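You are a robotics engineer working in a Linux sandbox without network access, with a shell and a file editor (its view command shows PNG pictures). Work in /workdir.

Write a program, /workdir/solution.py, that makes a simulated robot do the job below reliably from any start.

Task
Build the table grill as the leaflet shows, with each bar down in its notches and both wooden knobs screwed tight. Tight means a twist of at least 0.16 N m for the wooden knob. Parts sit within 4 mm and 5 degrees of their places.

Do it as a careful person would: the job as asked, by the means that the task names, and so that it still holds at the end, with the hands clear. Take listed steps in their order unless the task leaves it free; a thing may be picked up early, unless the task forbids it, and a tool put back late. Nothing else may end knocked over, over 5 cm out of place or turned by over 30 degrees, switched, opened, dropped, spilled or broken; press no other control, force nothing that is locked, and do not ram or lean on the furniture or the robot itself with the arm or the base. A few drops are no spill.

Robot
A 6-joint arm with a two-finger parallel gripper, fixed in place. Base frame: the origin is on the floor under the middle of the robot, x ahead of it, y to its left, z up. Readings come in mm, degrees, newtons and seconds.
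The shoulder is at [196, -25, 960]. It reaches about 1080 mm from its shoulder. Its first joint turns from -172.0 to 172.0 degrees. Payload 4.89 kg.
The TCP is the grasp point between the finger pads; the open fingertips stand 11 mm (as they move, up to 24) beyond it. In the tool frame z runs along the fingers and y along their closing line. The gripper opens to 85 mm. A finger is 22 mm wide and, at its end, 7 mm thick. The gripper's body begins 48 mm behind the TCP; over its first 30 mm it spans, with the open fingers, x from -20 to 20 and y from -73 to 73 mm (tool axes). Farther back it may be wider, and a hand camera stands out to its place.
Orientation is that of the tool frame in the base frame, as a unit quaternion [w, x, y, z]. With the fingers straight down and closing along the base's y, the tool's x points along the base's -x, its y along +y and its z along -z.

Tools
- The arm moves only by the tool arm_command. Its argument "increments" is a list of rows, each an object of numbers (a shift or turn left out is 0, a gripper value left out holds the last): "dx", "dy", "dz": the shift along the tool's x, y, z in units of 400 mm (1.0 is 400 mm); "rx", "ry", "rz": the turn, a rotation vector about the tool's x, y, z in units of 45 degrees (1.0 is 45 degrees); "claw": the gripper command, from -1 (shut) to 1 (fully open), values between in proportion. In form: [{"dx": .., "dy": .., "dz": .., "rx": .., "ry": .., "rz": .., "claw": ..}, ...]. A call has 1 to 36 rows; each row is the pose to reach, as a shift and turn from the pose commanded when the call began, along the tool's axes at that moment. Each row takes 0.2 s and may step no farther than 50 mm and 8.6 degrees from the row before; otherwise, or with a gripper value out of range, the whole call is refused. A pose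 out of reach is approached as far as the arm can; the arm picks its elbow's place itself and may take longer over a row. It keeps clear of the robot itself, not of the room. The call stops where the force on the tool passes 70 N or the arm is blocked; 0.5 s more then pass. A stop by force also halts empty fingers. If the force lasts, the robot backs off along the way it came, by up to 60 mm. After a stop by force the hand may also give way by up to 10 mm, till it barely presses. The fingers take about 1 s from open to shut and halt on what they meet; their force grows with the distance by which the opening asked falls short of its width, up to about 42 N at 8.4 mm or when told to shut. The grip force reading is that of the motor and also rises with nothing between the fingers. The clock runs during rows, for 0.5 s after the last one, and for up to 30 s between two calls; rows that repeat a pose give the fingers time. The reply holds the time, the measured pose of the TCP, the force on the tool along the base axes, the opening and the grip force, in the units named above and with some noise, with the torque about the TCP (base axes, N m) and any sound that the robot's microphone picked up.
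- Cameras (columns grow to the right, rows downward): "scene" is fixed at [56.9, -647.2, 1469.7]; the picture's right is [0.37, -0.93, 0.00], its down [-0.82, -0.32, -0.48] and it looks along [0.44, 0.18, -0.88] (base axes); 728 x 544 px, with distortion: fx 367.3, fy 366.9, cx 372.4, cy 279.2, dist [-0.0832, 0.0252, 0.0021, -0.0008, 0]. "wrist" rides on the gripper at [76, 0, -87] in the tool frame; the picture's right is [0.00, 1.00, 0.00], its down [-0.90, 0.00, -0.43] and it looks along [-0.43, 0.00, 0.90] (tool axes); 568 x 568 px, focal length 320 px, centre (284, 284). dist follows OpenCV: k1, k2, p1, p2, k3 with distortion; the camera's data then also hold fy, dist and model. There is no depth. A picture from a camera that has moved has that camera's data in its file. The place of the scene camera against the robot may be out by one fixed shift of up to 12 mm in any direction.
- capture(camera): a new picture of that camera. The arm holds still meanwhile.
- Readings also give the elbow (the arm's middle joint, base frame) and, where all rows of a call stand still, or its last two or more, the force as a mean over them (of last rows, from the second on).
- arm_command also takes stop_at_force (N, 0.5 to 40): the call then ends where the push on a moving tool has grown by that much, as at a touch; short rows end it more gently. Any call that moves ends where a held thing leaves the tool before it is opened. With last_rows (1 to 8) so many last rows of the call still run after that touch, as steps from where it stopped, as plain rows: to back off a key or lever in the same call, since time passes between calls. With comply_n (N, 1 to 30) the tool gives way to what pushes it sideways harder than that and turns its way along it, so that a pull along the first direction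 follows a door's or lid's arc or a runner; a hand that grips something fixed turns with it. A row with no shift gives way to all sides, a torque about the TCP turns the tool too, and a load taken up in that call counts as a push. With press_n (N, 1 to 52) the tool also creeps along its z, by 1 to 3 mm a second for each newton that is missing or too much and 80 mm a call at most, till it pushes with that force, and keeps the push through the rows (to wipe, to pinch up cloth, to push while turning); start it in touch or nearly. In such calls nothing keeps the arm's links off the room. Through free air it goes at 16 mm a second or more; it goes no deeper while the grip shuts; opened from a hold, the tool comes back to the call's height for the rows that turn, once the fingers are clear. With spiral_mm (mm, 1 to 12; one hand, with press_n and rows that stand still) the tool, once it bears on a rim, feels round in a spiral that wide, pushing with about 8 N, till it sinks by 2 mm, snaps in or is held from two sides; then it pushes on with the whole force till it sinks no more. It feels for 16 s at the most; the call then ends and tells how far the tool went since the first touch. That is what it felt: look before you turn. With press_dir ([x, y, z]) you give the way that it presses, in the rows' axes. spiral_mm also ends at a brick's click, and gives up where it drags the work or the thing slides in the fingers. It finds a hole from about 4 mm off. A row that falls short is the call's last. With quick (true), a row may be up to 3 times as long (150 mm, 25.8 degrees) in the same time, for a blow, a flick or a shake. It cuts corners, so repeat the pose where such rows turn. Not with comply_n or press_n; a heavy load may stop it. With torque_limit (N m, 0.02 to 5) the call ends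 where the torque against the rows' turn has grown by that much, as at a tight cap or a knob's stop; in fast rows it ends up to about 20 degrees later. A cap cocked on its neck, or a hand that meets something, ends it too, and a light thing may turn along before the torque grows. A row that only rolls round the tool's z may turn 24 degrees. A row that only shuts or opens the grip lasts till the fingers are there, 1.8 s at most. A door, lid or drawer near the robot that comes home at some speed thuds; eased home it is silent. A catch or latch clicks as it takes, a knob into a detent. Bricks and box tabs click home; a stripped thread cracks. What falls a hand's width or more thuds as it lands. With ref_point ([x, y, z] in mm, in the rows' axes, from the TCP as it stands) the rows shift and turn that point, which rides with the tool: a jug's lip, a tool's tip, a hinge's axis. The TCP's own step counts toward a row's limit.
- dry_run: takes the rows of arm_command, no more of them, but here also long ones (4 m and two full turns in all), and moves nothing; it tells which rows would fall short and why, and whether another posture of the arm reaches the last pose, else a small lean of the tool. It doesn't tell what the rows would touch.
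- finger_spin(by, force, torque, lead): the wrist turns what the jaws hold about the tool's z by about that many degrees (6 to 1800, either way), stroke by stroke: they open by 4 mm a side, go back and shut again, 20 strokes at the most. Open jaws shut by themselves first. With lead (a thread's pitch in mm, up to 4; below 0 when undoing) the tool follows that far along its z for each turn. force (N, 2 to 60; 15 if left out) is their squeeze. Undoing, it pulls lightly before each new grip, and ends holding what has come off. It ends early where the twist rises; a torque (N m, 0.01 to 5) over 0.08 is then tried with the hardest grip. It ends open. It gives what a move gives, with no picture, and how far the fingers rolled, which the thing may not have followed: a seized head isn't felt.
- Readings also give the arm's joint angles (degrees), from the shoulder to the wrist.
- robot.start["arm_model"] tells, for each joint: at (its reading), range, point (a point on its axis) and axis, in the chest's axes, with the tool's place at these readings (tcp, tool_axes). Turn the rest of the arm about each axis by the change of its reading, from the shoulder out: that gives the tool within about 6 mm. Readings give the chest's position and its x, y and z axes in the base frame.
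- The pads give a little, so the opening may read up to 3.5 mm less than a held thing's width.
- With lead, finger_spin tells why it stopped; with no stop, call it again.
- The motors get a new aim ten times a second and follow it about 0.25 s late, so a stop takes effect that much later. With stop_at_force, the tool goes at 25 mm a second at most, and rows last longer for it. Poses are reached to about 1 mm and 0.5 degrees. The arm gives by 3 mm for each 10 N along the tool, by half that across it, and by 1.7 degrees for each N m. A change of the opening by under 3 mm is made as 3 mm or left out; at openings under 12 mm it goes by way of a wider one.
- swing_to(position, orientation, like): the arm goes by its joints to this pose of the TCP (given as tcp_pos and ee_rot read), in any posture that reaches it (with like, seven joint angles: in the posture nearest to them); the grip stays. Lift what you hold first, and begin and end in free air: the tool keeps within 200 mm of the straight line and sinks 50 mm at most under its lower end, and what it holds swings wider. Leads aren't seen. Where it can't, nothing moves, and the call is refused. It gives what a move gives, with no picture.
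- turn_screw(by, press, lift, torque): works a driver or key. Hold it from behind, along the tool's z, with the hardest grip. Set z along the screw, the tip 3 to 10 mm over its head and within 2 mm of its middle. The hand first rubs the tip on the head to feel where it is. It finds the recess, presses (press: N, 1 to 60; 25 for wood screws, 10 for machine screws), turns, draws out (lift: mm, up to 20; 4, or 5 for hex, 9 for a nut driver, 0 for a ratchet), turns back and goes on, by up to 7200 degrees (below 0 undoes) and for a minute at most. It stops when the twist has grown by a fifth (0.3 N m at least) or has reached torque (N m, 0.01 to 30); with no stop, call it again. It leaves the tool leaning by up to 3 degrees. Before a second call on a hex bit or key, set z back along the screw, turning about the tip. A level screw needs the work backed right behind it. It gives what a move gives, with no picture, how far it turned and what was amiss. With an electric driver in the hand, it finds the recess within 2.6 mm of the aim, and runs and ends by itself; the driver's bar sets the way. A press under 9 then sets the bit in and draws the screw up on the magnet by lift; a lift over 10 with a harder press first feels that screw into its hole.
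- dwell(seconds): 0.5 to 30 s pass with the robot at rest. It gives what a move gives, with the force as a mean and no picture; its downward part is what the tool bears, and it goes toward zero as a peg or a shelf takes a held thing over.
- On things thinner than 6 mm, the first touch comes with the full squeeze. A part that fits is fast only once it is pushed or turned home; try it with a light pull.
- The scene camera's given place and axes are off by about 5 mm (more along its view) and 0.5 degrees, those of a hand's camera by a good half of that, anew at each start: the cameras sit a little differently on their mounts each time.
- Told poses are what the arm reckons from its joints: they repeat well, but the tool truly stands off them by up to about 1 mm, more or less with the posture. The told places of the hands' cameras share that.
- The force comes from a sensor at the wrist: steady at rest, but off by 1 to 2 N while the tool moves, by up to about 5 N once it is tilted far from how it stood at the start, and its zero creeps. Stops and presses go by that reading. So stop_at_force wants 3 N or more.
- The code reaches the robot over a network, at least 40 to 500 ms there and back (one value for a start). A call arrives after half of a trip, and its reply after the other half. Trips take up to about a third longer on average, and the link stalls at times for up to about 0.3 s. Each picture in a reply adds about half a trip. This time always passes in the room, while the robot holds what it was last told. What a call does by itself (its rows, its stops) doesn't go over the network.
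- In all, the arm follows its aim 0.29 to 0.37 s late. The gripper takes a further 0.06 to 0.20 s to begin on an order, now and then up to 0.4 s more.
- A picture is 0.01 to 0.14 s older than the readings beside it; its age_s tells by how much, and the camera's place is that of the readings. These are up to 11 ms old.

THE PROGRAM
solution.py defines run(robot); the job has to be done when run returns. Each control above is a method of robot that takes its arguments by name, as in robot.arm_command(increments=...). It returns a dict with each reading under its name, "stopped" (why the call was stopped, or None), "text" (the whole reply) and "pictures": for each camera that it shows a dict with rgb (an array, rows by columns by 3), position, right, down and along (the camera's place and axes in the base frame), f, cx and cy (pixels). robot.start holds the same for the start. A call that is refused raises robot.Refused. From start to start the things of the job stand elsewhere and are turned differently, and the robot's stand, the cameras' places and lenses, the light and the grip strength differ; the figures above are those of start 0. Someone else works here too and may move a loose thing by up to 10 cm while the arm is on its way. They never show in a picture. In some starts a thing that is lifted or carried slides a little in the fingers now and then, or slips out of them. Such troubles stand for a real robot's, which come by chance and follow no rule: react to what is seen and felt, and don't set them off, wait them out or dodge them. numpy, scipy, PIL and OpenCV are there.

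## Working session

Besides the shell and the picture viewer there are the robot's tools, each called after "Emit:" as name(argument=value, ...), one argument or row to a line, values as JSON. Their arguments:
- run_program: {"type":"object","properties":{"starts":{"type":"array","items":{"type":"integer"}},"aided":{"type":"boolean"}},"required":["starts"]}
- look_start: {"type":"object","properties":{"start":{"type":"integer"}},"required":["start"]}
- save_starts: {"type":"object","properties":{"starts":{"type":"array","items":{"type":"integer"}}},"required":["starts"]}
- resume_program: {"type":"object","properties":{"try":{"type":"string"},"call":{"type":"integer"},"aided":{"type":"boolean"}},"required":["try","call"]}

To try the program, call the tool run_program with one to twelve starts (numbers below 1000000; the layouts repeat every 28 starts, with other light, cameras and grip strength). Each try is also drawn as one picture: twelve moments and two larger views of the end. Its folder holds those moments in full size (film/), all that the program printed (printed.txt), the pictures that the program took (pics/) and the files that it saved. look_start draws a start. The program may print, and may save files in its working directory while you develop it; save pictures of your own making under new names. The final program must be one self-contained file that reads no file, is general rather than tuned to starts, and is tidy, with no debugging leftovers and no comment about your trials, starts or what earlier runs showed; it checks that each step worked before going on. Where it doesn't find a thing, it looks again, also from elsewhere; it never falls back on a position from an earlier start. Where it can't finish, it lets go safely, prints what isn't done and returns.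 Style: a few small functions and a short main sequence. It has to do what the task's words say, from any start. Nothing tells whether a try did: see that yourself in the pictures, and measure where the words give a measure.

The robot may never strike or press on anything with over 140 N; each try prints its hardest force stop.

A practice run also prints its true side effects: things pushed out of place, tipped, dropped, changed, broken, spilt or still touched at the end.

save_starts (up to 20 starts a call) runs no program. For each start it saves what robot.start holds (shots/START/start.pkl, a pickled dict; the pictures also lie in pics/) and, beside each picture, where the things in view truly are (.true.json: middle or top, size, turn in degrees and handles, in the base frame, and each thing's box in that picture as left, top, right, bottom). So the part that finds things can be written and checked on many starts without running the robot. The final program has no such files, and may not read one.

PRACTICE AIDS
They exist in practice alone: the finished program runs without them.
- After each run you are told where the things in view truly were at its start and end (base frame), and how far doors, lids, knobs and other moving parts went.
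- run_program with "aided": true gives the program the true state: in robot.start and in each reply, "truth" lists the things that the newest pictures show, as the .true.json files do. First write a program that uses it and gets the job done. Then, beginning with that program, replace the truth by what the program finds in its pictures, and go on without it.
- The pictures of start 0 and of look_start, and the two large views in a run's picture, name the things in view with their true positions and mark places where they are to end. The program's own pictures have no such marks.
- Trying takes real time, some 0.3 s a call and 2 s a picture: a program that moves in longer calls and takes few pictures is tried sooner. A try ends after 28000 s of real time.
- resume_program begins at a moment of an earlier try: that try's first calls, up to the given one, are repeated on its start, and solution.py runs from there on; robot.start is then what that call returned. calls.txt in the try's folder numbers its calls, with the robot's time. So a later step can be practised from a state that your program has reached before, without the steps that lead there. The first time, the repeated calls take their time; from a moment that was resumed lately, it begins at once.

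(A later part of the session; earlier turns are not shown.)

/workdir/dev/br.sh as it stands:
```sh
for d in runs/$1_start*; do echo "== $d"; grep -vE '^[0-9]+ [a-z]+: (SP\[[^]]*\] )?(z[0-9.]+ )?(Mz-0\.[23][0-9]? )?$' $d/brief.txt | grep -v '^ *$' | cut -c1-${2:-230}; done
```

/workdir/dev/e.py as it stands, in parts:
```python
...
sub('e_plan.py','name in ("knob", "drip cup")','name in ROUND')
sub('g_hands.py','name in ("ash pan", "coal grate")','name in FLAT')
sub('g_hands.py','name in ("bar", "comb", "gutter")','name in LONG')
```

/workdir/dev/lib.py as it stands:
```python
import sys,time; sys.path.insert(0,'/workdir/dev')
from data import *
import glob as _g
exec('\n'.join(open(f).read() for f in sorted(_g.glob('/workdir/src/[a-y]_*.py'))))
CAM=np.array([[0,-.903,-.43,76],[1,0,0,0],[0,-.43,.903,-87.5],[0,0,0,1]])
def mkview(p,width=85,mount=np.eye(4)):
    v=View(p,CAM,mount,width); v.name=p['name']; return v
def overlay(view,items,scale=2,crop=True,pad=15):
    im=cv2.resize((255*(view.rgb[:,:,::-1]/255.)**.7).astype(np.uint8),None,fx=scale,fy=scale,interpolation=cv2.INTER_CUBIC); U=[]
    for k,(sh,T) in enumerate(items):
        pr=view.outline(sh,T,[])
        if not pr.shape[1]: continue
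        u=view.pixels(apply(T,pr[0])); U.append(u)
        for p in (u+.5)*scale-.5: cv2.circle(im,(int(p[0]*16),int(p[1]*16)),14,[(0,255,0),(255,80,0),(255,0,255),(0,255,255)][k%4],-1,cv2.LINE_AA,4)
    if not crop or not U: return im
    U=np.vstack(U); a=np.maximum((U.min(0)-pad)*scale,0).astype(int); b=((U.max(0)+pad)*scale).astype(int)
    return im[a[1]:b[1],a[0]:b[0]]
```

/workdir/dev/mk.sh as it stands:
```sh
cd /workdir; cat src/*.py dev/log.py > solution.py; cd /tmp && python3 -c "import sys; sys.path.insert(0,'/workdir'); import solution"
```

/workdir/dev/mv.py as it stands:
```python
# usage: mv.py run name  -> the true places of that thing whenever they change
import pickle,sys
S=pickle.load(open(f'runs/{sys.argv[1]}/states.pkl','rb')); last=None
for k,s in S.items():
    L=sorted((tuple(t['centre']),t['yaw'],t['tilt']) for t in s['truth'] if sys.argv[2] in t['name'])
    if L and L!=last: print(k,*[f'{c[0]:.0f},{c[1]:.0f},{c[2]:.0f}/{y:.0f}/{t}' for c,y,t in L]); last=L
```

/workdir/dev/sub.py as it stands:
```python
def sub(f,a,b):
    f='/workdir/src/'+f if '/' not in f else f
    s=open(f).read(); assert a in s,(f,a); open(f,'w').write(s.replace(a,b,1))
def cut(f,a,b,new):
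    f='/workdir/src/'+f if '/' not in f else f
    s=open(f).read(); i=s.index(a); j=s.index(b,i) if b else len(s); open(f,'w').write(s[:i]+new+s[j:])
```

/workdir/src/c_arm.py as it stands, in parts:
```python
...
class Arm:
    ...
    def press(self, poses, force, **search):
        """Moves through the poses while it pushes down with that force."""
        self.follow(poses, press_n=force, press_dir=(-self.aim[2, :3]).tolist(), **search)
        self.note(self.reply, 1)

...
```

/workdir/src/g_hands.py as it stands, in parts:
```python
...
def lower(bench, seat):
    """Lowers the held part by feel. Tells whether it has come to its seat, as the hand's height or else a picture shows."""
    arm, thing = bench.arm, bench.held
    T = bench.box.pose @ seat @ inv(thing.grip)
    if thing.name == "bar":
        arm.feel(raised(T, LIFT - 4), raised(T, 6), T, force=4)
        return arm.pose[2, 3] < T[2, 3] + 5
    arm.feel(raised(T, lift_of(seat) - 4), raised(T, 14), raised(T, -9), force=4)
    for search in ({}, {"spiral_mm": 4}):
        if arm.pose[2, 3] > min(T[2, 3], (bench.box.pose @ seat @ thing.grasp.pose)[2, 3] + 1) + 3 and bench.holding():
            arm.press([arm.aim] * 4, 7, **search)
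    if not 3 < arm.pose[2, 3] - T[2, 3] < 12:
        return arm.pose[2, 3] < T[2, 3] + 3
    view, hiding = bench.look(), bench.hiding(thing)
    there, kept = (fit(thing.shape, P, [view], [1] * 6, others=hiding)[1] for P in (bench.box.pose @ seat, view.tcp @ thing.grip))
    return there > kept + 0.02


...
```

```bash
cd /workdir; sh dev/br.sh 043 200 | grep -v 'bar: z3[0-9.]* HOP *$'; grep -h -A3 'stop_a=25' runs/043*/log.txt | grep -v 'w 1[34]' | grep -v 'fit knob' | cut -c1-130
```

```text
== runs/043_start35
SURVEY 
28 knob: DRAG DETOUR [48 in row 8: the held thing left the too 707,-28,947] !!48 the hand was stopped, or lost its load, as it rose 
48 knob: TUM[-1.1,-1.1,-0.4],tilt180/179 DETOUR SETDOWN z14.8 
67 knob: TUM[-0.5,-0.9,-0.7],tilt90/92 T(-1,-1,4;3) SLID60/90(-3,0,-2,0,-4,0) z74.8 Mz-0.28 
137 pan: !!143 the ash pan has moved 
143 pan: TUM[-0.8,-1.,0.2],tilt0/1 TUM[-0.7,-0.9,0.4],tilt0/1 z32.1 
249 comb: T(-2,-1,7;0) SLID62/75(0,0,3,0,0,0) SP[-1.3,-0.5,-0.2] z64.2 
271 bar:  DETOUR COST115 z102.2 
350 bar: [359 in row 7: the held thing left the too 945,-164,843] z49.0 HOP 
361 bar: TUM[-1.5,-0.7,-0.2],tilt40/40 z102.0 
END 434 t1358 cpu222
== runs/043_start44
SURVEY 
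28 knob: DRAG [49 heard: thud] [49 in row 8: the held thing left the too 723,-48,946] !!49 the hand was stopped, or lost its load, as it rose 
49 knob: TUM[-0.6,-0.9,0.2],tilt90/90 TUM[-0.6,-0.9,-0.],tilt90/89 DETOUR SETDOWN z16.8 
73 knob: TUM[-1.4,-0.,0.1],tilt90/91 SLID67/76(0,0,-1,0,1,0) z72.3 Mz-0.26 
164 grate: DETOUR SETDOWN z0.1 
178 grate: TUM[-0.6,-0.3,-0.9],tilt0/1 z53.0 
241 comb: COST100 H60/65(0,0,6,0,5,0) z58.1 
260 comb: SLID63/70(-1,0,-4,0,1,0) z64.8 
291 bar: T(2,-1,6;-3) z102.4 
END 450 t1484 cpu196
== runs/043_start46
SURVEY 
28 knob: DRAG z74.7 Mz-0.3 
125 grate: T(5,-1,7;1) SLID40/76(0,0,4,0,1,0) SP[-1.7,0.5,-1.2] z50.5 
END 393 t1278 cpu111
== runs/043_start50
SURVEY 
28 knob: DRAG DRAG z72.1 Mz-0.27 
136 grate: DETOUR SETDOWN z0.3 
150 grate: TUM[-0.1,-1.4,-1.7],tilt0/1 z53.1 
END 422 t1271 cpu131
== runs/043_start54
SURVEY 
28 knob: DRAG DETOUR SETDOWN z15.0 
53 knob: TUM[0.2,0.5,0.9],tilt90/92 SLID74/81(1,0,0,0,6,0) SP[0.2,3.3,-8.6] z71.7 Mz-0.31 
92 knob: SP[-6.2,-0.3,-0.5] z74.4 !!121 the firebox has moved 
158 grate: SP[-2.8,1.4,-0.5] SITS72/67 z57.8 
199 gutter: SLID74/86(0,0,2,0,-1,0) SP[-0.6,-0.8,-5.1] z66.2 
220 comb: [229 in row 8: the held thing left the too 689,124,944] !!229 the hand was stopped, or lost its load, as it rose 
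229 comb: TUM[0.9,0.1,0.2],tilt0/1 z58.7 
252 comb: z63.5 V64/70(0,1,-1,0,-1,0) 
END 442 t1319 cpu165
== runs/043_start80
SURVEY 
28 knob: DRAG z71.4 Mz-0.27 
73 knob: SLID29/84(-1,0,-5,0,0,0) z74.6 Mz-0.27 
125 grate: DETOUR SETDOWN z-0.2 
139 grate: TUM[-0.8,-1.4,-1.7],tilt0/1 z53.1 
181 gutter: T(-3,-1,1;-0) z68.0 
341 bar: H76/81(1,0,-1,0,-1,0) z102.0 
371 bar: H76/81(0,0,-1,0,-1,0) z101.5 
END 410 t1169 cpu122
 35   96     arm_co stop_a=25 [844.6 126.7 842.3] F [ 4.2  1.1 -0.3] Mz -0.16 w 2.7 
 40  105   fit firebox 1 15 0.78 [ 1.9  0.2 -0.   0.   0.  -0.3]  true[-0.9 -0.4 -0. ] tilt0
--
 36  113     arm_co stop_a=25 [841.9 145.8 840.2] F [5.2 0.  0. ] Mz -0.18 w 3.2 
 41  123   fit firebox 1 15 0.73 [ 2.2 -0.9  0.  -0.   0.  -0.6]  true[-1.  -0.2  0.6] tilt0
--
 35  112     arm_co stop_a=25 [843.5 141.1 839.8] F [ 3.1 -0.2  0.4] Mz -0.24 w 3.1 
 40  121   fit firebox 1 15 0.71 [ 1.   0.1  0.  -0.   0.  -0.6]  true[ 1.3 -0.9 -0.2] tilt0
--
 35  102     arm_co stop_a=25 [812.1 233.  843.1] F [-0.9  1.8  2.3] Mz -0.52 w 6.3 
 40  111   fit firebox 1 15 0.73 [  2.7  -7.6   0.    0.    0.  -10.1]  true[-0.8 -1.1 -0.6] tilt0
 43  119   fit firebox 1 4 0.81 [-0.   0.1 -0.  -0.   0.   0. ]  true[-0.8 -1.2 -0.6] tilt0
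--
 46  127     arm_co stop_a=25 [815.1 223.7 842.7] F [-1.8  2.6  0.1] Mz -0.5 w 4.8 
 51  136   fit firebox 1 15 0.76 [ 2.4 -4.1  0.  -0.   0.  -6.1]  true[-0.1 -0.9 -0.6] tilt0
--
 35   92     arm_co stop_a=25 [797.3 153.8 841.2] F [ 3.  -0.3  0.2] Mz -0.65 w 3.1 
 40  101   fit firebox 1 15 0.79 [ 1.1 -3.4  0.  -0.   0.  -1.9]  true[0.9 0.6 0.8] tilt0
--
 35   93     arm_co stop_a=25 [843.1 140.7 843.1] F [1.1 0.7 0.2] Mz -0.64 w 3.6 
 40  101   fit firebox 1 15 0.76 [ 3.1 -1.7  0.  -0.   0.  -2.7]  true[-1.  -2.1 -0.8] tilt0
```

```bash
cd /workdir && awk '$1>=102 && $1<=110' runs/043_start54/log.txt | cut -c1-170; python3 dev/mv.py 043_start50 bar | head -3 | cut -c1-200;  python3 dev/mv.py 043_start50 firebox; grep -h -B3 -A1 'spiral=4' runs/04[1-3]*/log.txt | grep 'arm_co' | grep 'w 3[12]' | cut -c1-150 | head -24
```

```text
104  428   in hand true [-1.3  0.9 -1. ] 1
104  428   fit knob 1 0.5 0.71 [-0.8 -0.1  0.8  0.3  0.6  0.3] hand true[ 1.1 -0.3 -0. ] tilt1
104  428   fit knob 1 7.999984454871359 0.72 [-1.2 -0.1 -2.4 -0.2  1.3 -0.2] hand true[ 1.  -0.1 -0.2] tilt1
104  428   fit firebox 1 4 0.74 [-0.2  0.2 -0.  -0.  -0.   0.1]  true[0.6 0.2 0.5] tilt0
105  432     arm_co stop_a=4 [828.7 312.3 865.8] F [-0.4  0.1  0.8] Mz -0.11 w 31.6 row 16: the force on the tool
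106  434     arm_co press_=7 [828.9 312.5 862.8] F [-1.3  2.3  1.2] Mz -0.12 w 31.6 
107  452     arm_co press_=7 spiral=4 [822.7 312.2 858.5] F [-1.1 -0.9  8.3] Mz -0.03 w 31.2  ch: [-6.2, -0.3, -0.5]
107  452   let go at z 74.4
108  453     arm_co [822.7 312.2 858.5] F [-0.1 -0.2  0.7] Mz -0.06 w 49.9 
2 806,9,791/-85/0 809,-29,791/-85/0 813,-67,791/-85/0 814,-86,775/-85/0 816,-105,791/-85/0 819,-143,791/-85/0 822,-181,791/-85/0
4 806,9,791/-85/0 809,-29,791/-85/0 813,-67,791/-85/0 816,-105,791/-85/0 819,-143,791/-85/0 822,-181,791/-85/0
16 806,9,791/-85/0 809,-29,791/-85/0 813,-67,791/-85/0 814,-86,775/-85/0 816,-105,791/-85/0 819,-143,791/-85/0 822,-181,791/-85/0
2 854,249,793/-99/0
40 856,235,793/-87/0
51 859,230,793/-82/0
81 858,230,793/-81/0
 59  179     arm_co stop_a=4 [749.1 223.  868.2] F [ 1.  -2.6  5.1] Mz 0.3 w 31.6 row 17: the force on the tool
 60  181     arm_co press_=7 [749.  223.  868.3] F [ 0.9 -2.2  5.6] Mz 0.26 w 31.6 
 61  186     arm_co press_=7 spiral=4 [750.6 222.2 859.5] F [ 0.6 -2.7  3.6] Mz 0.32 w 31.6 row 5: it sank and bears agai uch: [1.6, -1.1, -8.4]
 41  118     arm_co stop_a=4 [783.  361.2 867. ] F [ 0.9  2.1 -3. ] Mz 0.29 w 31.6 row 18: the force on the tool
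 42  119     arm_co press_=7 [783.2 361.1 866.8] F [-3.4  0.   5.1] Mz 0.37 w 31.6 
 43  122     arm_co press_=7 spiral=4 [782.  360.9 859.9] F [ 1.7  2.5 -2.4] Mz 0.32 w 32.1 row 5: it sank and bears agai ch: [-1.2, -0.1, -6.8]
 76  357     arm_co stop_a=4 [801.6  66.9 868.2] F [-6.1 -0.1  1.9] Mz 0.6 w 31.6 row 17: the force on the tool
 77  359     arm_co press_=7 [801.7  66.9 868.2] F [-7.9  1.5  6.8] Mz 0.59 w 31.6 
 78  361     arm_co press_=7 spiral=4 [802.1  67.1 861. ] F [-6.7 -0.2  2.8] Mz 0.71 w 31.6 row 5: it sank and bears agai ouch: [0.3, 0.4, -6.8]
123  554     arm_co stop_a=4 [938.8  12.7 869.9] F [-3.2 -1.6  1.1] Mz 0.25 w 31.7 row 16: the force on the tool
124  556     arm_co press_=7 [938.9  12.8 870.1] F [-6.7 -2.7  6.4] Mz 0.26 w 31.7 
125  559     arm_co press_=7 spiral=4 [938.7  12.9 863. ] F [-2.2 -1.4  1.9] Mz 0.23 w 31.7 row 5: it sank and bears agai uch: [-0.4, 0.1, -7.2]
 70  201     arm_co stop_a=4 [901.2   3.  870.9] F [ 0.  -0.1  2.2] Mz -0.04 w 31.6 row 22: the force on the tool
 71  202     arm_co press_=7 [901.2   2.8 870.8] F [-0.4  0.4  6.4] Mz 0.0 w 31.6 
 72  209     arm_co press_=7 spiral=4 [901.5   6.  862.4] F [0.3 0.1 2.7] Mz -0.03 w 31.6 row 5: it sank and bears agai ouch: [0.2, 3.3, -8.6]
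105  432     arm_co stop_a=4 [828.7 312.3 865.8] F [-0.4  0.1  0.8] Mz -0.11 w 31.6 row 16: the force on the tool
106  434     arm_co press_=7 [828.9 312.5 862.8] F [-1.3  2.3  1.2] Mz -0.12 w 31.6 
107  452     arm_co press_=7 spiral=4 [822.7 312.2 858.5] F [-1.1 -0.9  8.3] Mz -0.03 w 31.2  ch: [-6.2, -0.3, -0.5]
```

```bash
cd /workdir && python3 - <<'E'
import sys; sys.path.insert(0,'dev')
from sub import *
sub('g_hands.py','''arm.press([arm.aim] * 4, 7, **search)''','''arm.press([arm.aim] * 10, 7, **search)''')
E
cat dev/slip.py dev/resume.py; grep -h 'left the too' runs/0[2-4]*_start*/brief.txt | sed 's/\] .*//; s/TUM[^ ]* //; s/DETOUR //; s/DRAG //' | awk '{print $2, $NF}' | sort | tr '\n' ';'
```

```text
# ---- dev: slip-outs on purpose, during the lift
def _slips(P, seed=0):
    global take
    old = take; S = SimpleNamespace(rng=None)
    def take(b, t, g, T):
        S.rng = S.rng or np.random.default_rng(seed + int(abs(b.camera[0, 3] + b.level) * 1e4))
        if getattr(t, 'dropped', 0) or S.rng.random() > P.get(t.name, 0): return old(b, t, g, T)
        t.dropped = 1; arm = b.arm; grab(b, t, g, T); h = S.rng.uniform(60, 160)
        Q = drawn_in(raised(arm.aim, h)) @ frame(pitch=S.rng.uniform(-4, 4), roll=S.rng.uniform(-4, 4)); arm.move(raised(arm.aim, 38)); arm.move(Q)
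        arm.follow([drawn_in(raised(Q, 15)), drawn_in(raised(Q, 30))], min(g.width + 20, 85)); arm.grip(0); _b(f'DROP{h:.0f}')
        raise Mishap('on purpose')
# usage: resume.py run capture_call step  -> solution.py that restores the bench from that state and goes on at STEPS[step]
import sys,pickle,subprocess,numpy as np
run,call,step=sys.argv[1],int(sys.argv[2]),int(sys.argv[3])
S=pickle.load(open(f'runs/{run}/states.pkl','rb')); s=S[call]; jaws=s.get('jaws',S[min(S)]['camera']@np.linalg.inv(s['camera']))
subprocess.run(['sh','dev/mk.sh'])
L=lambda a:'None' if a is None else 'np.array(%r)'%np.round(a,9).tolist()
code=f'''
_run2=run
def run(robot):
    robot.start['pictures']=dict(wrist=dict(right=(1,0,0),down=(0,1,0),along=(0,0,1),position=(0,0,0))); _run2(robot)
def find_firebox(bench):
    global survey
    bench.mount,bench.camera,bench.level={L(s['mount'])},{L(s['camera'])},{s['level']}
    a=bench.arm; a.jaws={L(jaws)}; a.note(a.reply,1); a.width=round(a.reply['opening'])
    for n,T,seat in [{','.join('(%r,%s,%s)'%(n,L(T),L(seat)) for n,T,seat,_ in s['things'])}]:
        t=bench.add(n,T); t.seat=seat
        if seat is not None: t.seat=min((S for m,S in STEPS if m==n),key=lambda S:norm(S-seat)); t.checked=True
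        if n not in('firebox','leaflet'): bench.ground=np.r_[bench.ground,apply(T,SHAPES[n].points)[:,:2]]
    bench.box=bench.things[0]; STEPS[:]=STEPS[{step}:{int(sys.argv[4]) if len(sys.argv)>4 else 99}]
    old=survey
    def survey(*a):
        global survey
        survey=old
'''
open('solution.py','a').write(code)
bar: 945,-164,843;bar: commande;comb: 574,107,946;comb: 637,358,795;comb: 637,367,777;comb: 638,359,835;comb: 639,358,794;comb: 643,356,794;comb: 644,356,793;comb: 645,357,795;comb: 648,356,794;comb: 689,124,944;comb: commande;cup: thud;gutter: 601,-123,876;gutter: 659,-219,860;gutter: 660,-219,946;gutter: 685,-171,887;knob: 707,-28,947;knob: thud;pan: 677,409,865;pan: 677,410,856;pan: thud;
```

```bash
cd /workdir && sh dev/mk.sh && cat dev/slip.py >> solution.py && echo "
_slips({'comb':1})
STEPS[:]=STEPS[6:8]" >> solution.py
```

```text
(no output)
```

Emit:
run_program(
  starts=[57,59,60,61,65,66,68,69],
  aided=true,
)

```text
start 57: the program ran to its end; ended at 791 s after 200 calls; force stops 0; side effects: grill comb1 was dropped, not set down; grill comb0 was dropped, not set down; picture: runs/044_start57/film.png
truly, at the start (base frame, mm): grill firebox middle [877.0, 42.0, 793.0], turned 84.0 degrees; ash pan middle [736.0, 490.0, 759.0], turned 63.0 degrees; coal grate middle [1000.0, 471.0, 760.0], turned -143.0 degrees; notched comb middle [652.0, 114.0, 781.0], turned -88.0 degrees; notched comb middle [690.0, 115.0, 781.0], turned -88.0 degrees; grill bar middle [880.0, -195.0, 791.0], turned -93.0 degrees; grill bar middle [878.0, -233.0, 791.0], turned -93.0 degrees; grill bar middle [876.0, -271.0, 791.0], turned -93.0 degrees; grill bar middle [874.0, -309.0, 791.0], turned -93.0 degrees; grill bar middle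 [872.0, -347.0, 791.0], turned -93.0 degrees; grill bar middle [870.0, -385.0, 791.0], turned -93.0 degrees; drip cup middle [741.0, -229.0, 765.0], turned -104.0 degrees; fat gutter middle [659.0, -217.0, 759.0], turned 88.0 degrees; wooden knob middle [796.0, -458.0, 766.0], turned -7.0 degrees; wooden knob middle [713.0, -394.0, 766.0], turned -172.0 degrees; comb stand middle [671.0, 114.0, 758.0], turned -88.0 degrees
truly, at the end (base frame, mm): grill firebox middle [877.0, 42.0, 793.0], turned 84.0 degrees; ash pan middle [736.0, 490.0, 759.0], turned 63.0 degrees; coal grate middle [1000.0, 471.0, 760.0], turned -143.0 degrees; notched comb middle [803.0, 49.0, 839.0], turned 84.0 degrees; notched comb middle [903.0, 38.0, 834.0], turned -96.0 degrees; grill bar middle [880.0, -195.0, 791.0], turned -93.0 degrees; grill bar middle [878.0, -233.0, 791.0], turned -93.0 degrees; grill bar middle [876.0, -271.0, 791.0], turned -93.0 degrees; grill bar middle [874.0, -309.0, 791.0], turned -93.0 degrees; grill bar middle [872.0, -347.0, 791.0], turned -93.0 degrees; grill bar middle [870.0, -385.0, 791.0], turned -93.0 degrees; drip cup middle [700.0, -253.0, 765.0], turned -63.0 degrees; fat gutter middle [659.0, -217.0, 759.0], turned 88.0 degrees; wooden knob middle [796.0, -458.0, 766.0], turned -7.0 degrees; wooden knob middle [713.0, -394.0, 766.0], turned -172.0 degrees; comb stand middle [661.0, 117.0, 758.0], turned -89.0 degrees
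Setback: on purpose
Setback: the jaws missed the comb
Setback: on purpose
Setback: the hand was stopped, or lost its load, on its way
Setback: the jaws missed the comb
Setback: the hand was stopped, or lost its load, as it rose
The grill is built.

start 59: the program ran to its end; ended at 525 s after 125 calls; force stops 0; side effects: none; picture: runs/044_start59/film.png
truly, at the start (base frame, mm): grill firebox middle [859.0, 145.0, 793.0], turned -85.0 degrees; ash pan middle [721.0, 452.0, 759.0], turned -89.0 degrees; coal grate middle [902.0, 506.0, 760.0], turned -91.0 degrees; notched comb middle [621.0, 182.0, 781.0], turned -89.0 degrees; notched comb middle [659.0, 183.0, 781.0], turned -89.0 degrees; grill bar middle [856.0, -82.0, 791.0], turned -89.0 degrees; grill bar middle [857.0, -120.0, 791.0], turned -89.0 degrees; grill bar middle [858.0, -158.0, 791.0], turned -89.0 degrees; grill bar middle [859.0, -196.0, 791.0], turned -89.0 degrees; grill bar middle [860.0, -234.0, 791.0], turned -89.0 degrees; grill bar middle [861.0, -272.0, 791.0], turned -89.0 degrees; drip cup middle [812.0, -364.0, 765.0], turned 44.0 degrees; fat gutter middle [639.0, -153.0, 759.0], turned -96.0 degrees; wooden knob middle [727.0, -326.0, 766.0], turned -14.0 degrees; wooden knob middle [708.0, -98.0, 766.0], turned 115.0 degrees; comb stand middle [640.0, 182.0, 758.0], turned -89.0 degrees
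truly, at the end (base frame, mm): grill firebox middle [859.0, 145.0, 793.0], turned -85.0 degrees; ash pan middle [721.0, 452.0, 759.0], turned -89.0 degrees; coal grate middle [902.0, 506.0, 760.0], turned -91.0 degrees; notched comb middle [676.0, 185.0, 781.0], turned -87.0 degrees; notched comb middle [691.0, 190.0, 778.0], turned -87.0 degrees; grill bar middle [856.0, -82.0, 791.0], turned -89.0 degrees; grill bar middle [857.0, -120.0, 791.0], turned -89.0 degrees; grill bar middle [858.0, -158.0, 791.0], turned -89.0 degrees; grill bar middle [859.0, -196.0, 791.0], turned -89.0 degrees; grill bar middle [860.0, -234.0, 791.0], turned -89.0 degrees; grill bar middle [861.0, -272.0, 791.0], turned -89.0 degrees; drip cup middle [812.0, -364.0, 765.0], turned 44.0 degrees; fat gutter middle [639.0, -153.0, 759.0], turned -96.0 degrees; wooden knob middle [727.0, -326.0, 766.0], turned -14.0 degrees; wooden knob middle [708.0, -98.0, 766.0], turned 115.0 degrees; comb stand middle [698.0, 187.0, 758.0], turned -87.0 degrees
Setback: on purpose
Setback: the jaws missed the comb
Setback: the jaws missed the comb
Setback: the jaws missed the comb
Setback: the jaws missed the comb
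Setback: the jaws missed the comb
Setback: the jaws missed the comb
Not built in: comb, comb

start 60: the program ran to its end; ended at 629 s after 204 calls; force stops 0; side effects: none; picture: runs/044_start60/film.png
truly, at the start (base frame, mm): grill firebox middle [771.0, 218.0, 793.0], turned 76.0 degrees; ash pan middle [607.0, 540.0, 759.0], turned -89.0 degrees; coal grate middle [824.0, 543.0, 760.0], turned -165.0 degrees; notched comb middle [546.0, 277.0, 781.0], turned -105.0 degrees; notched comb middle [583.0, 267.0, 781.0], turned -105.0 degrees; grill bar middle [792.0, -33.0, 791.0], turned -85.0 degrees; grill bar middle [795.0, -71.0, 791.0], turned -85.0 degrees; grill bar middle [798.0, -108.0, 791.0], turned -85.0 degrees; grill bar middle [801.0, -146.0, 791.0], turned -85.0 degrees; grill bar middle [805.0, -184.0, 791.0], turned -85.0 degrees; grill bar middle [808.0, -222.0, 791.0], turned -85.0 degrees; drip cup middle [594.0, -141.0, 765.0], turned 176.0 degrees; fat gutter middle [524.0, -59.0, 759.0], turned 84.0 degrees; wooden knob middle [604.0, -38.0, 766.0], turned -138.0 degrees; wooden knob middle [599.0, -213.0, 766.0], turned 131.0 degrees; bar rack middle [800.0, -127.0, 775.0], turned -85.0 degrees
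truly, at the end (base frame, mm): grill firebox middle [772.0, 215.0, 793.0], turned 75.0 degrees; ash pan middle [604.0, 571.0, 759.0], turned -83.0 degrees; coal grate middle [824.0, 543.0, 760.0], turned -165.0 degrees; notched comb middle [556.0, 284.0, 769.0], turned -104.0 degrees; notched comb middle [797.0, 209.0, 834.0], turned -105.0 degrees; grill bar middle [792.0, -33.0, 791.0], turned -85.0 degrees; grill bar middle [795.0, -71.0, 791.0], turned -85.0 degrees; grill bar middle [803.0, -108.0, 791.0], turned -85.0 degrees; grill bar middle [806.0, -146.0, 791.0], turned -85.0 degrees; grill bar middle [805.0, -184.0, 791.0], turned -85.0 degrees; grill bar middle [808.0, -222.0, 791.0], turned -85.0 degrees; drip cup middle [594.0, -141.0, 765.0], turned 176.0 degrees; fat gutter middle [524.0, -59.0, 759.0], turned 84.0 degrees; wooden knob middle [604.0, -38.0, 766.0], turned -138.0 degrees; wooden knob middle [599.0, -213.0, 766.0], turned 131.0 degrees; comb stand middle [566.0, 272.0, 758.0], turned -106.0 degrees
Setback: on purpose
Setback: on purpose
Setback: no comb could be found and grasped
Setback: no comb could be found and grasped
aborted

start 61: the program ran to its end; ended at 476 s after 164 calls; force stops 0; side effects: none; picture: runs/044_start61/film.png
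truly, at the start (base frame, mm): grill firebox middle [789.0, 195.0, 793.0], turned -91.0 degrees; ash pan middle [704.0, 575.0, 759.0], turned 78.0 degrees; coal grate middle [896.0, 568.0, 760.0], turned -75.0 degrees; notched comb middle [597.0, 247.0, 781.0], turned -77.0 degrees; notched comb middle [634.0, 255.0, 781.0], turned -77.0 degrees; grill bar middle [908.0, -69.0, 791.0], turned -93.0 degrees; grill bar middle [906.0, -107.0, 791.0], turned -93.0 degrees; grill bar middle [904.0, -145.0, 791.0], turned -93.0 degrees; grill bar middle [902.0, -183.0, 791.0], turned -93.0 degrees; grill bar middle [900.0, -221.0, 791.0], turned -93.0 degrees; grill bar middle [899.0, -259.0, 791.0], turned -93.0 degrees; fat gutter middle [629.0, -63.0, 759.0], turned -108.0 degrees; wooden knob middle [596.0, -244.0, 766.0], turned 130.0 degrees; wooden knob middle [680.0, -219.0, 766.0], turned 161.0 degrees
truly, at the end (base frame, mm): grill firebox middle [788.0, 197.0, 793.0], turned -92.0 degrees; ash pan middle [704.0, 575.0, 759.0], turned 78.0 degrees; coal grate middle [896.0, 568.0, 760.0], turned -75.0 degrees; notched comb middle [578.0, 226.0, 761.0], turned -78.0 degrees; notched comb middle [763.0, 198.0, 834.0], turned 87.0 degrees; grill bar middle [908.0, -69.0, 791.0], turned -93.0 degrees; grill bar middle [906.0, -107.0, 791.0], turned -93.0 degrees; grill bar middle [904.0, -145.0, 791.0], turned -93.0 degrees; grill bar middle [902.0, -183.0, 791.0], turned -93.0 degrees; grill bar middle [900.0, -221.0, 791.0], turned -93.0 degrees; grill bar middle [899.0, -259.0, 791.0], turned -93.0 degrees; drip cup middle [926.0, 99.0, 765.0], turned 86.0 degrees; fat gutter middle [629.0, -63.0, 759.0], turned -108.0 degrees; wooden knob middle [596.0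, -244.0, 766.0], turned 130.0 degrees; wooden knob middle [680.0, -219.0, 766.0], turned 161.0 degrees; comb stand middle [623.0, 252.0, 758.0], turned -78.0 degrees
Setback: on purpose
Setback: on purpose
Setback: no comb could be found and grasped
Setback: no comb could be found and grasped
aborted

start 65: the program ran to its end; ended at 537 s after 182 calls; force stops 0; side effects: grill comb0 on the floor; picture: runs/044_start65/film.png
truly, at the start (base frame, mm): grill firebox middle [838.0, 168.0, 793.0], turned -97.0 degrees; ash pan middle [661.0, 493.0, 759.0], turned -86.0 degrees; coal grate middle [893.0, 523.0, 760.0], turned 79.0 degrees; notched comb middle [572.0, 142.0, 781.0], turned -88.0 degrees; notched comb middle [610.0, 143.0, 781.0], turned -88.0 degrees; grill bar middle [822.0, -82.0, 791.0], turned -78.0 degrees; grill bar middle [830.0, -120.0, 791.0], turned -78.0 degrees; grill bar middle [838.0, -157.0, 791.0], turned -78.0 degrees; grill bar middle [846.0, -194.0, 791.0], turned -78.0 degrees; grill bar middle [853.0, -231.0, 791.0], turned -78.0 degrees; grill bar middle [861.0, -268.0, 791.0], turned -78.0 degrees; drip cup middle [661.0, 24.0, 765.0], turned 1.0 degrees; fat gutter middle [586.0, -179.0, 759.0], turned -86.0 degrees; wooden knob middle [682.0, -328.0, 766.0], turned 108.0 degrees; wooden knob middle [802.0, -384.0, 766.0], turned -2.0 degrees; comb stand middle [591.0, 142.0, 758.0], turned -88.0 degrees
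truly, at the end (base frame, mm): grill firebox middle [839.0, 170.0, 793.0], turned -97.0 degrees; ash pan middle [661.0, 493.0, 759.0], turned -86.0 degrees; coal grate middle [893.0, 523.0, 760.0], turned 79.0 degrees; notched comb middle [257.0, 120.0, 2.0], turned -84.0 degrees; notched comb middle [814.0, 174.0, 834.0], turned -98.0 degrees; grill bar middle [822.0, -82.0, 791.0], turned -78.0 degrees; grill bar middle [830.0, -120.0, 791.0], turned -78.0 degrees; grill bar middle [838.0, -157.0, 791.0], turned -78.0 degrees; grill bar middle [846.0, -194.0, 791.0], turned -78.0 degrees; grill bar middle [853.0, -231.0, 791.0], turned -78.0 degrees; grill bar middle [861.0, -268.0, 791.0], turned -78.0 degrees; drip cup middle [672.0, 25.0, 765.0], turned 7.0 degrees; fat gutter middle [586.0, -179.0, 759.0], turned -86.0 degrees; wooden knob middle [682.0, -328.0, 766.0], turned 108.0 degrees; wooden knob middle [802.0, -384.0, 766.0], turned -2.0 degrees
Setback: on purpose
Setback: on purpose
Setback: no comb could be found and grasped
Setback: no comb could be found and grasped
aborted

start 66: the program ran to its end; ended at 308 s after 103 calls; force stops 0; side effects: none; picture: runs/044_start66/film.png
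truly, at the start (base frame, mm): grill firebox middle [730.0, 100.0, 793.0], turned -90.0 degrees; ash pan middle [618.0, 436.0, 759.0], turned 122.0 degrees; coal grate middle [834.0, 425.0, 760.0], turned -76.0 degrees; notched comb middle [530.0, 166.0, 781.0], turned -83.0 degrees; notched comb middle [568.0, 170.0, 781.0], turned -83.0 degrees; grill bar middle [758.0, -126.0, 791.0], turned -92.0 degrees; grill bar middle [757.0, -164.0, 791.0], turned -92.0 degrees; grill bar middle [756.0, -202.0, 791.0], turned -92.0 degrees; grill bar middle [755.0, -240.0, 791.0], turned -92.0 degrees; grill bar middle [753.0, -278.0, 791.0], turned -92.0 degrees; grill bar middle [752.0, -316.0, 791.0], turned -92.0 degrees; drip cup middle [560.0, -19.0, 765.0], turned -170.0 degrees; fat gutter middle [553.0, -234.0, 759.0], turned 87.0 degrees; wooden knob middle [907.0, -313.0, 766.0], turned 136.0 degrees; wooden knob middle [619.0, -129.0, 766.0], turned 63.0 degrees; bar rack middle [755.0, -221.0, 775.0], turned -92.0 degrees
truly, at the end (base frame, mm): grill firebox middle [731.0, 100.0, 793.0], turned -90.0 degrees; ash pan middle [618.0, 436.0, 759.0], turned 122.0 degrees; coal grate middle [834.0, 425.0, 760.0], turned -76.0 degrees; notched comb middle [806.0, 100.0, 839.0], turned 90.0 degrees; notched comb middle [706.0, 99.0, 834.0], turned 90.0 degrees; grill bar middle [758.0, -126.0, 791.0], turned -92.0 degrees; grill bar middle [757.0, -164.0, 791.0], turned -92.0 degrees; grill bar middle [756.0, -202.0, 791.0], turned -92.0 degrees; grill bar middle [755.0, -240.0, 791.0], turned -92.0 degrees; grill bar middle [753.0, -278.0, 791.0], turned -92.0 degrees; grill bar middle [752.0, -316.0, 791.0], turned -92.0 degrees; drip cup middle [560.0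, -19.0, 765.0], turned -170.0 degrees; fat gutter middle [553.0, -234.0, 759.0], turned 87.0 degrees; wooden knob middle [907.0, -313.0, 766.0], turned 136.0 degrees; wooden knob middle [619.0, -129.0, 766.0], turned 63.0 degrees; comb stand middle [550.0, 169.0, 758.0], turned -87.0 degrees
Setback: on purpose
Setback: on purpose
The grill is built.

start 68: the program ran to its end; ended at 474 s after 165 calls; force stops 0; side effects: grill comb0 on the floor; picture: runs/044_start68/film.png
truly, at the start (base frame, mm): grill firebox middle [715.0, 209.0, 793.0], turned -87.0 degrees; ash pan middle [602.0, 598.0, 759.0], turned 102.0 degrees; coal grate middle [864.0, 538.0, 760.0], turned 157.0 degrees; notched comb middle [522.0, 154.0, 781.0], turned -87.0 degrees; notched comb middle [560.0, 156.0, 781.0], turned -87.0 degrees; grill bar middle [840.0, -72.0, 791.0], turned -94.0 degrees; grill bar middle [837.0, -110.0, 791.0], turned -94.0 degrees; grill bar middle [834.0, -148.0, 791.0], turned -94.0 degrees; grill bar middle [831.0, -186.0, 791.0], turned -94.0 degrees; grill bar middle [829.0, -224.0, 791.0], turned -94.0 degrees; grill bar middle [826.0, -262.0, 791.0], turned -94.0 degrees; drip cup middle [863.0, 120.0, 765.0], turned 139.0 degrees; fat gutter middle [527.0, -126.0, 759.0], turned -83.0 degrees; wooden knob middle [683.0, -105.0, 766.0], turned -37.0 degrees; wooden knob middle [654.0, -226.0, 766.0], turned -126.0 degrees; bar rack middle [833.0, -167.0, 775.0], turned -94.0 degrees
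truly, at the end (base frame, mm): grill firebox middle [715.0, 209.0, 793.0], turned -87.0 degrees; ash pan middle [602.0, 598.0, 759.0], turned 102.0 degrees; coal grate middle [864.0, 538.0, 760.0], turned 157.0 degrees; notched comb middle [290.0, 365.0, 2.0], turned 97.0 degrees; notched comb middle [689.0, 207.0, 834.0], turned 93.0 degrees; grill bar middle [840.0, -72.0, 791.0], turned -94.0 degrees; grill bar middle [837.0, -110.0, 791.0], turned -94.0 degrees; grill bar middle [834.0, -148.0, 791.0], turned -94.0 degrees; grill bar middle [831.0, -186.0, 791.0], turned -94.0 degrees; grill bar middle [829.0, -224.0, 791.0], turned -94.0 degrees; grill bar middle [826.0, -262.0, 791.0], turned -94.0 degrees; drip cup middle [863.0, 120.0, 765.0], turned 139.0 degrees; fat gutter middle [527.0, -126.0, 759.0], turned -83.0 degrees; wooden knob middle [683.0, -105.0, 766.0], turned -37.0 degrees; wooden knob middle [654.0, -226.0, 766.0], turned -126.0 degrees
Setback: on purpose
Setback: on purpose
Setback: no comb could be found and grasped
Setback: no comb could be found and grasped
aborted

start 69: the program ran to its end; ended at 433 s after 161 calls; force stops 0; side effects: none; picture: runs/044_start69/film.png
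truly, at the start (base frame, mm): grill firebox middle [787.0, 75.0, 793.0], turned -100.0 degrees; ash pan middle [641.0, 425.0, 759.0], turned 82.0 degrees; coal grate middle [960.0, 416.0, 760.0], turned -97.0 degrees; notched comb middle [544.0, 107.0, 781.0], turned -105.0 degrees; notched comb middle [580.0, 97.0, 781.0], turned -105.0 degrees; grill bar middle [833.0, -179.0, 791.0], turned -94.0 degrees; grill bar middle [830.0, -217.0, 791.0], turned -94.0 degrees; grill bar middle [828.0, -254.0, 791.0], turned -94.0 degrees; grill bar middle [825.0, -292.0, 791.0], turned -94.0 degrees; grill bar middle [823.0, -330.0, 791.0], turned -94.0 degrees; grill bar middle [820.0, -368.0, 791.0], turned -94.0 degrees; drip cup middle [672.0, -182.0, 765.0], turned 74.0 degrees; fat gutter middle [525.0, -162.0, 759.0], turned -92.0 degrees; wooden knob middle [688.0, -403.0, 766.0], turned -89.0 degrees; wooden knob middle [639.0, -255.0, 766.0], turned -26.0 degrees; comb stand middle [562.0, 102.0, 758.0], turned -105.0 degrees
truly, at the end (base frame, mm): grill firebox middle [787.0, 75.0, 793.0], turned -100.0 degrees; ash pan middle [641.0, 425.0, 759.0], turned 82.0 degrees; coal grate middle [960.0, 416.0, 760.0], turned -97.0 degrees; notched comb middle [185.0, 143.0, 48.0], turned -13.0 degrees; notched comb middle [761.0, 79.0, 834.0], turned -100.0 degrees; grill bar middle [833.0, -179.0, 791.0], turned -94.0 degrees; grill bar middle [830.0, -217.0, 791.0], turned -94.0 degrees; grill bar middle [828.0, -254.0, 791.0], turned -94.0 degrees; grill bar middle [825.0, -292.0, 791.0], turned -94.0 degrees; grill bar middle [823.0, -330.0, 791.0], turned -94.0 degrees; grill bar middle [820.0, -368.0, 791.0], turned -94.0 degrees; drip cup middle [672.0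, -182.0, 765.0], turned 74.0 degrees; fat gutter middle [525.0, -162.0, 759.0], turned -92.0 degrees; wooden knob middle [688.0, -403.0, 766.0], turned -89.0 degrees; wooden knob middle [639.0, -255.0, 766.0], turned -26.0 degrees; leaflet middle [1046.0, 51.0, 883.0], turned -90.0 degrees
Setback: on purpose
Setback: on purpose
Setback: no comb could be found and grasped
Setback: no comb could be found and grasped
aborted
```

```bash
cd /workdir; sh dev/br.sh 044 220
```

```text
== runs/044_start57
SURVEY 
28 comb: [39 heard: thud] DROP117 !!40 on purpose 
40 comb: TUM[1.4,-0.6,-0.3],tilt54/54 DETOUR COST100 !!53 the jaws missed the comb 
53 comb: TUM[1.,-0.6,-0.],tilt7/7 SP[2.0,1.5,-10.9] z58.3 
81 comb: DROP131 !!93 on purpose 
93 comb: TUM[1.6,-0.,-0.6],tilt90/90 DETOUR COST100 SETDOWN [107 heard: thud] [107 in row 23: the held thing left the to 786,-226,947] !!107 the hand was stopped, or lost its load, on its way 
107 comb: TUM[1.4,0.,-0.9],tilt90/91 TUM[1.3,0.2,-1.2],tilt90/92 DETOUR COST100 [125 in row 1: the held thing left the too 741,-136,797] !!125 the jaws missed the comb 
125 comb: TUM[1.,-0.2,-0.5],tilt90/89 DETOUR HAUL 
140 comb: TUM[1.1,-0.1,-0.7],tilt90/88 DETOUR COST119 [155 in row 6: the held thing left the too 752,-143,862] !!155 the hand was stopped, or lost its load, as it rose 
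155 comb: TUM[0.7,-0.9,-0.6],tilt90/92 DETOUR COST100 SETDOWN z56.4 
174 comb: TUM[1.5,-0.6,-0.5],tilt90/90 COST90 T(0,1,13;-1) SLID73/86(1,0,7,0,0,0) SP[0.5,-0.3,-12.0] z64.4 
END 200 t791 cpu317
== runs/044_start59
SURVEY 
28 comb: DROP90 !!40 on purpose 
40 comb: TUM[1.4,-1.1,-0.3],tilt33/32 COST90 !!52 the jaws missed the comb 
52 comb: TUM[1.3,-0.9,-0.6],tilt33/33 COST109 !!66 the jaws missed the comb 
66 comb: TUM[0.6,-0.9,-0.4],tilt33/33 COST109 !!80 the jaws missed the comb 
80 comb: TUM[1.,-0.5,-0.7],tilt33/33 COST90 !!94 the jaws missed the comb 
94 comb: TUM[1.3,-1.,-1.1],tilt33/33 COST109 !!108 the jaws missed the comb 
108 comb: TUM[0.7,-1.,-0.6],tilt33/33 COST109 !!122 the jaws missed the comb 
END 125 t525 cpu205
== runs/044_start60
SURVEY 
28 comb: DROP68 !!40 on purpose 
40 comb: TUM[-1.8,-0.2,-1.1],tilt97/100 DETOUR HAUL 
53 comb: TUM[-1.5,-0.1,-0.3],tilt90/90 DETOUR COST119 SETDOWN z55.4 
73 comb: TUM[-2.1,0.6,-0.3],tilt90/91 COST90 T(0,1,14;-0) SLID51/75(-2,0,5,0,-5,0) SP[-2.2,1.2,-4.7] SITS71/72 T(-3,1,13;-4) SLID68/75(0,0,2,0,-2,0) SP[-0.5,-1.8,-3.5] z57.6 
106 comb: DROP61 !!118 on purpose 
118 comb: TUM unseen SEEK TUM TUM !!161 no comb could be found and grasped 
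161 comb: TUM unseen SEEK TUM TUM !!204 no comb could be found and grasped ABORT 
END 204 t629 cpu283
== runs/044_start61
SURVEY 
28 comb: [39 heard: thud] DROP154 !!40 on purpose 
40 comb: TUM[-0.7,0.9,-1.6],tilt0/1 T(0,1,7;-0) SLID72/79(0,0,4,0,-1,0) SP[-0.3,3.8,-4.3] z57.7 
66 comb: DROP95 !!78 on purpose 
78 comb: TUM unseen SEEK TUM TUM !!121 no comb could be found and grasped 
121 comb: TUM unseen SEEK TUM TUM !!164 no comb could be found and grasped ABORT 
END 164 t476 cpu213
== runs/044_start65
SURVEY 
28 comb: [39 heard: thud] DROP153 !!40 on purpose 
40 comb: TUM[1.,-0.2,-0.5],tilt90/91 DETOUR COST100 SETDOWN z55.3 
59 comb: TUM[0.8,0.,0.],tilt90/88 COST90 T(1,-1,12;-0) SLID66/78(1,0,8,0,0,0) SP[1.8,2.1,-0.2] z59.1 
84 comb: [95 heard: thud] [96 heard: thud] DROP111 !!96 on purpose 
96 comb: TUM unseen SEEK TUM TUM !!139 no comb could be found and grasped 
139 comb: TUM unseen SEEK TUM TUM !!182 no comb could be found and grasped ABORT 
END 182 t536 cpu231
== runs/044_start66
SURVEY 
28 comb: [39 heard: thud] DROP148 !!40 on purpose 
40 comb: TUM[0.8,0.8,-0.4],tilt0/1 z59.7 
65 comb: DROP73 !!77 on purpose 
77 comb: TUM[0.4,1.,-0.3],tilt0/1 z67.1 
END 103 t308 cpu112
== runs/044_start68
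SURVEY 
28 comb: DROP74 !!40 on purpose 
40 comb: TUM[0.1,1.8,0.5],tilt7/7 H78/84(1,0,-6,0,-3,0) SP[0.6,1.5,-7.8] z58.7 
67 comb: [78 heard: thud, thud] DROP104 !!79 on purpose 
79 comb: TUM unseen SEEK TUM TUM !!122 no comb could be found and grasped 
122 comb: TUM unseen SEEK TUM TUM !!165 no comb could be found and grasped ABORT 
END 165 t474 cpu213
== runs/044_start69
SURVEY 
28 comb: DROP82 !!40 on purpose 
40 comb: TUM[0.8,-0.1,0.],tilt0/1 z58.8 
63 comb: [74 heard: thud, thud] [75 heard: thud] DROP160 !!75 on purpose 
75 comb: TUM unseen SEEK TUM TUM !!118 no comb could be found and grasped 
118 comb: TUM unseen SEEK TUM TUM !!161 no comb could be found and grasped ABORT 
END 161 t433 cpu198
```

```bash
cd /workdir && export OMP_NUM_THREADS=1 OPENBLAS_NUM_THREADS=1 && python3 dev/mv.py 044_start60 notched | tail -2; python3 dev/mv.py 044_start61 notched | tail -1; python3 dev/mv.py 044_start59 notched | head -4;  python3 dev/ov.py 0.7 3 044_start59:43 044_start60:121 044_start61:81 044_start59:45 044_start60:123 044_start61:83
```

```text
103 546,277,781/-104/0 797,209,834/-105/0
121 556,284,769/-104/90 797,209,834/-105/0
81 578,226,761/-78/111 763,198,834/87/0
2 621,182,781/-89/0 659,183,781/-89/0
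43 618,181,781/-88/8 633,190,778/-88/33
57 628,182,781/-89/8 644,189,778/-89/33
71 638,184,781/-89/8 653,190,778/-89/33
```

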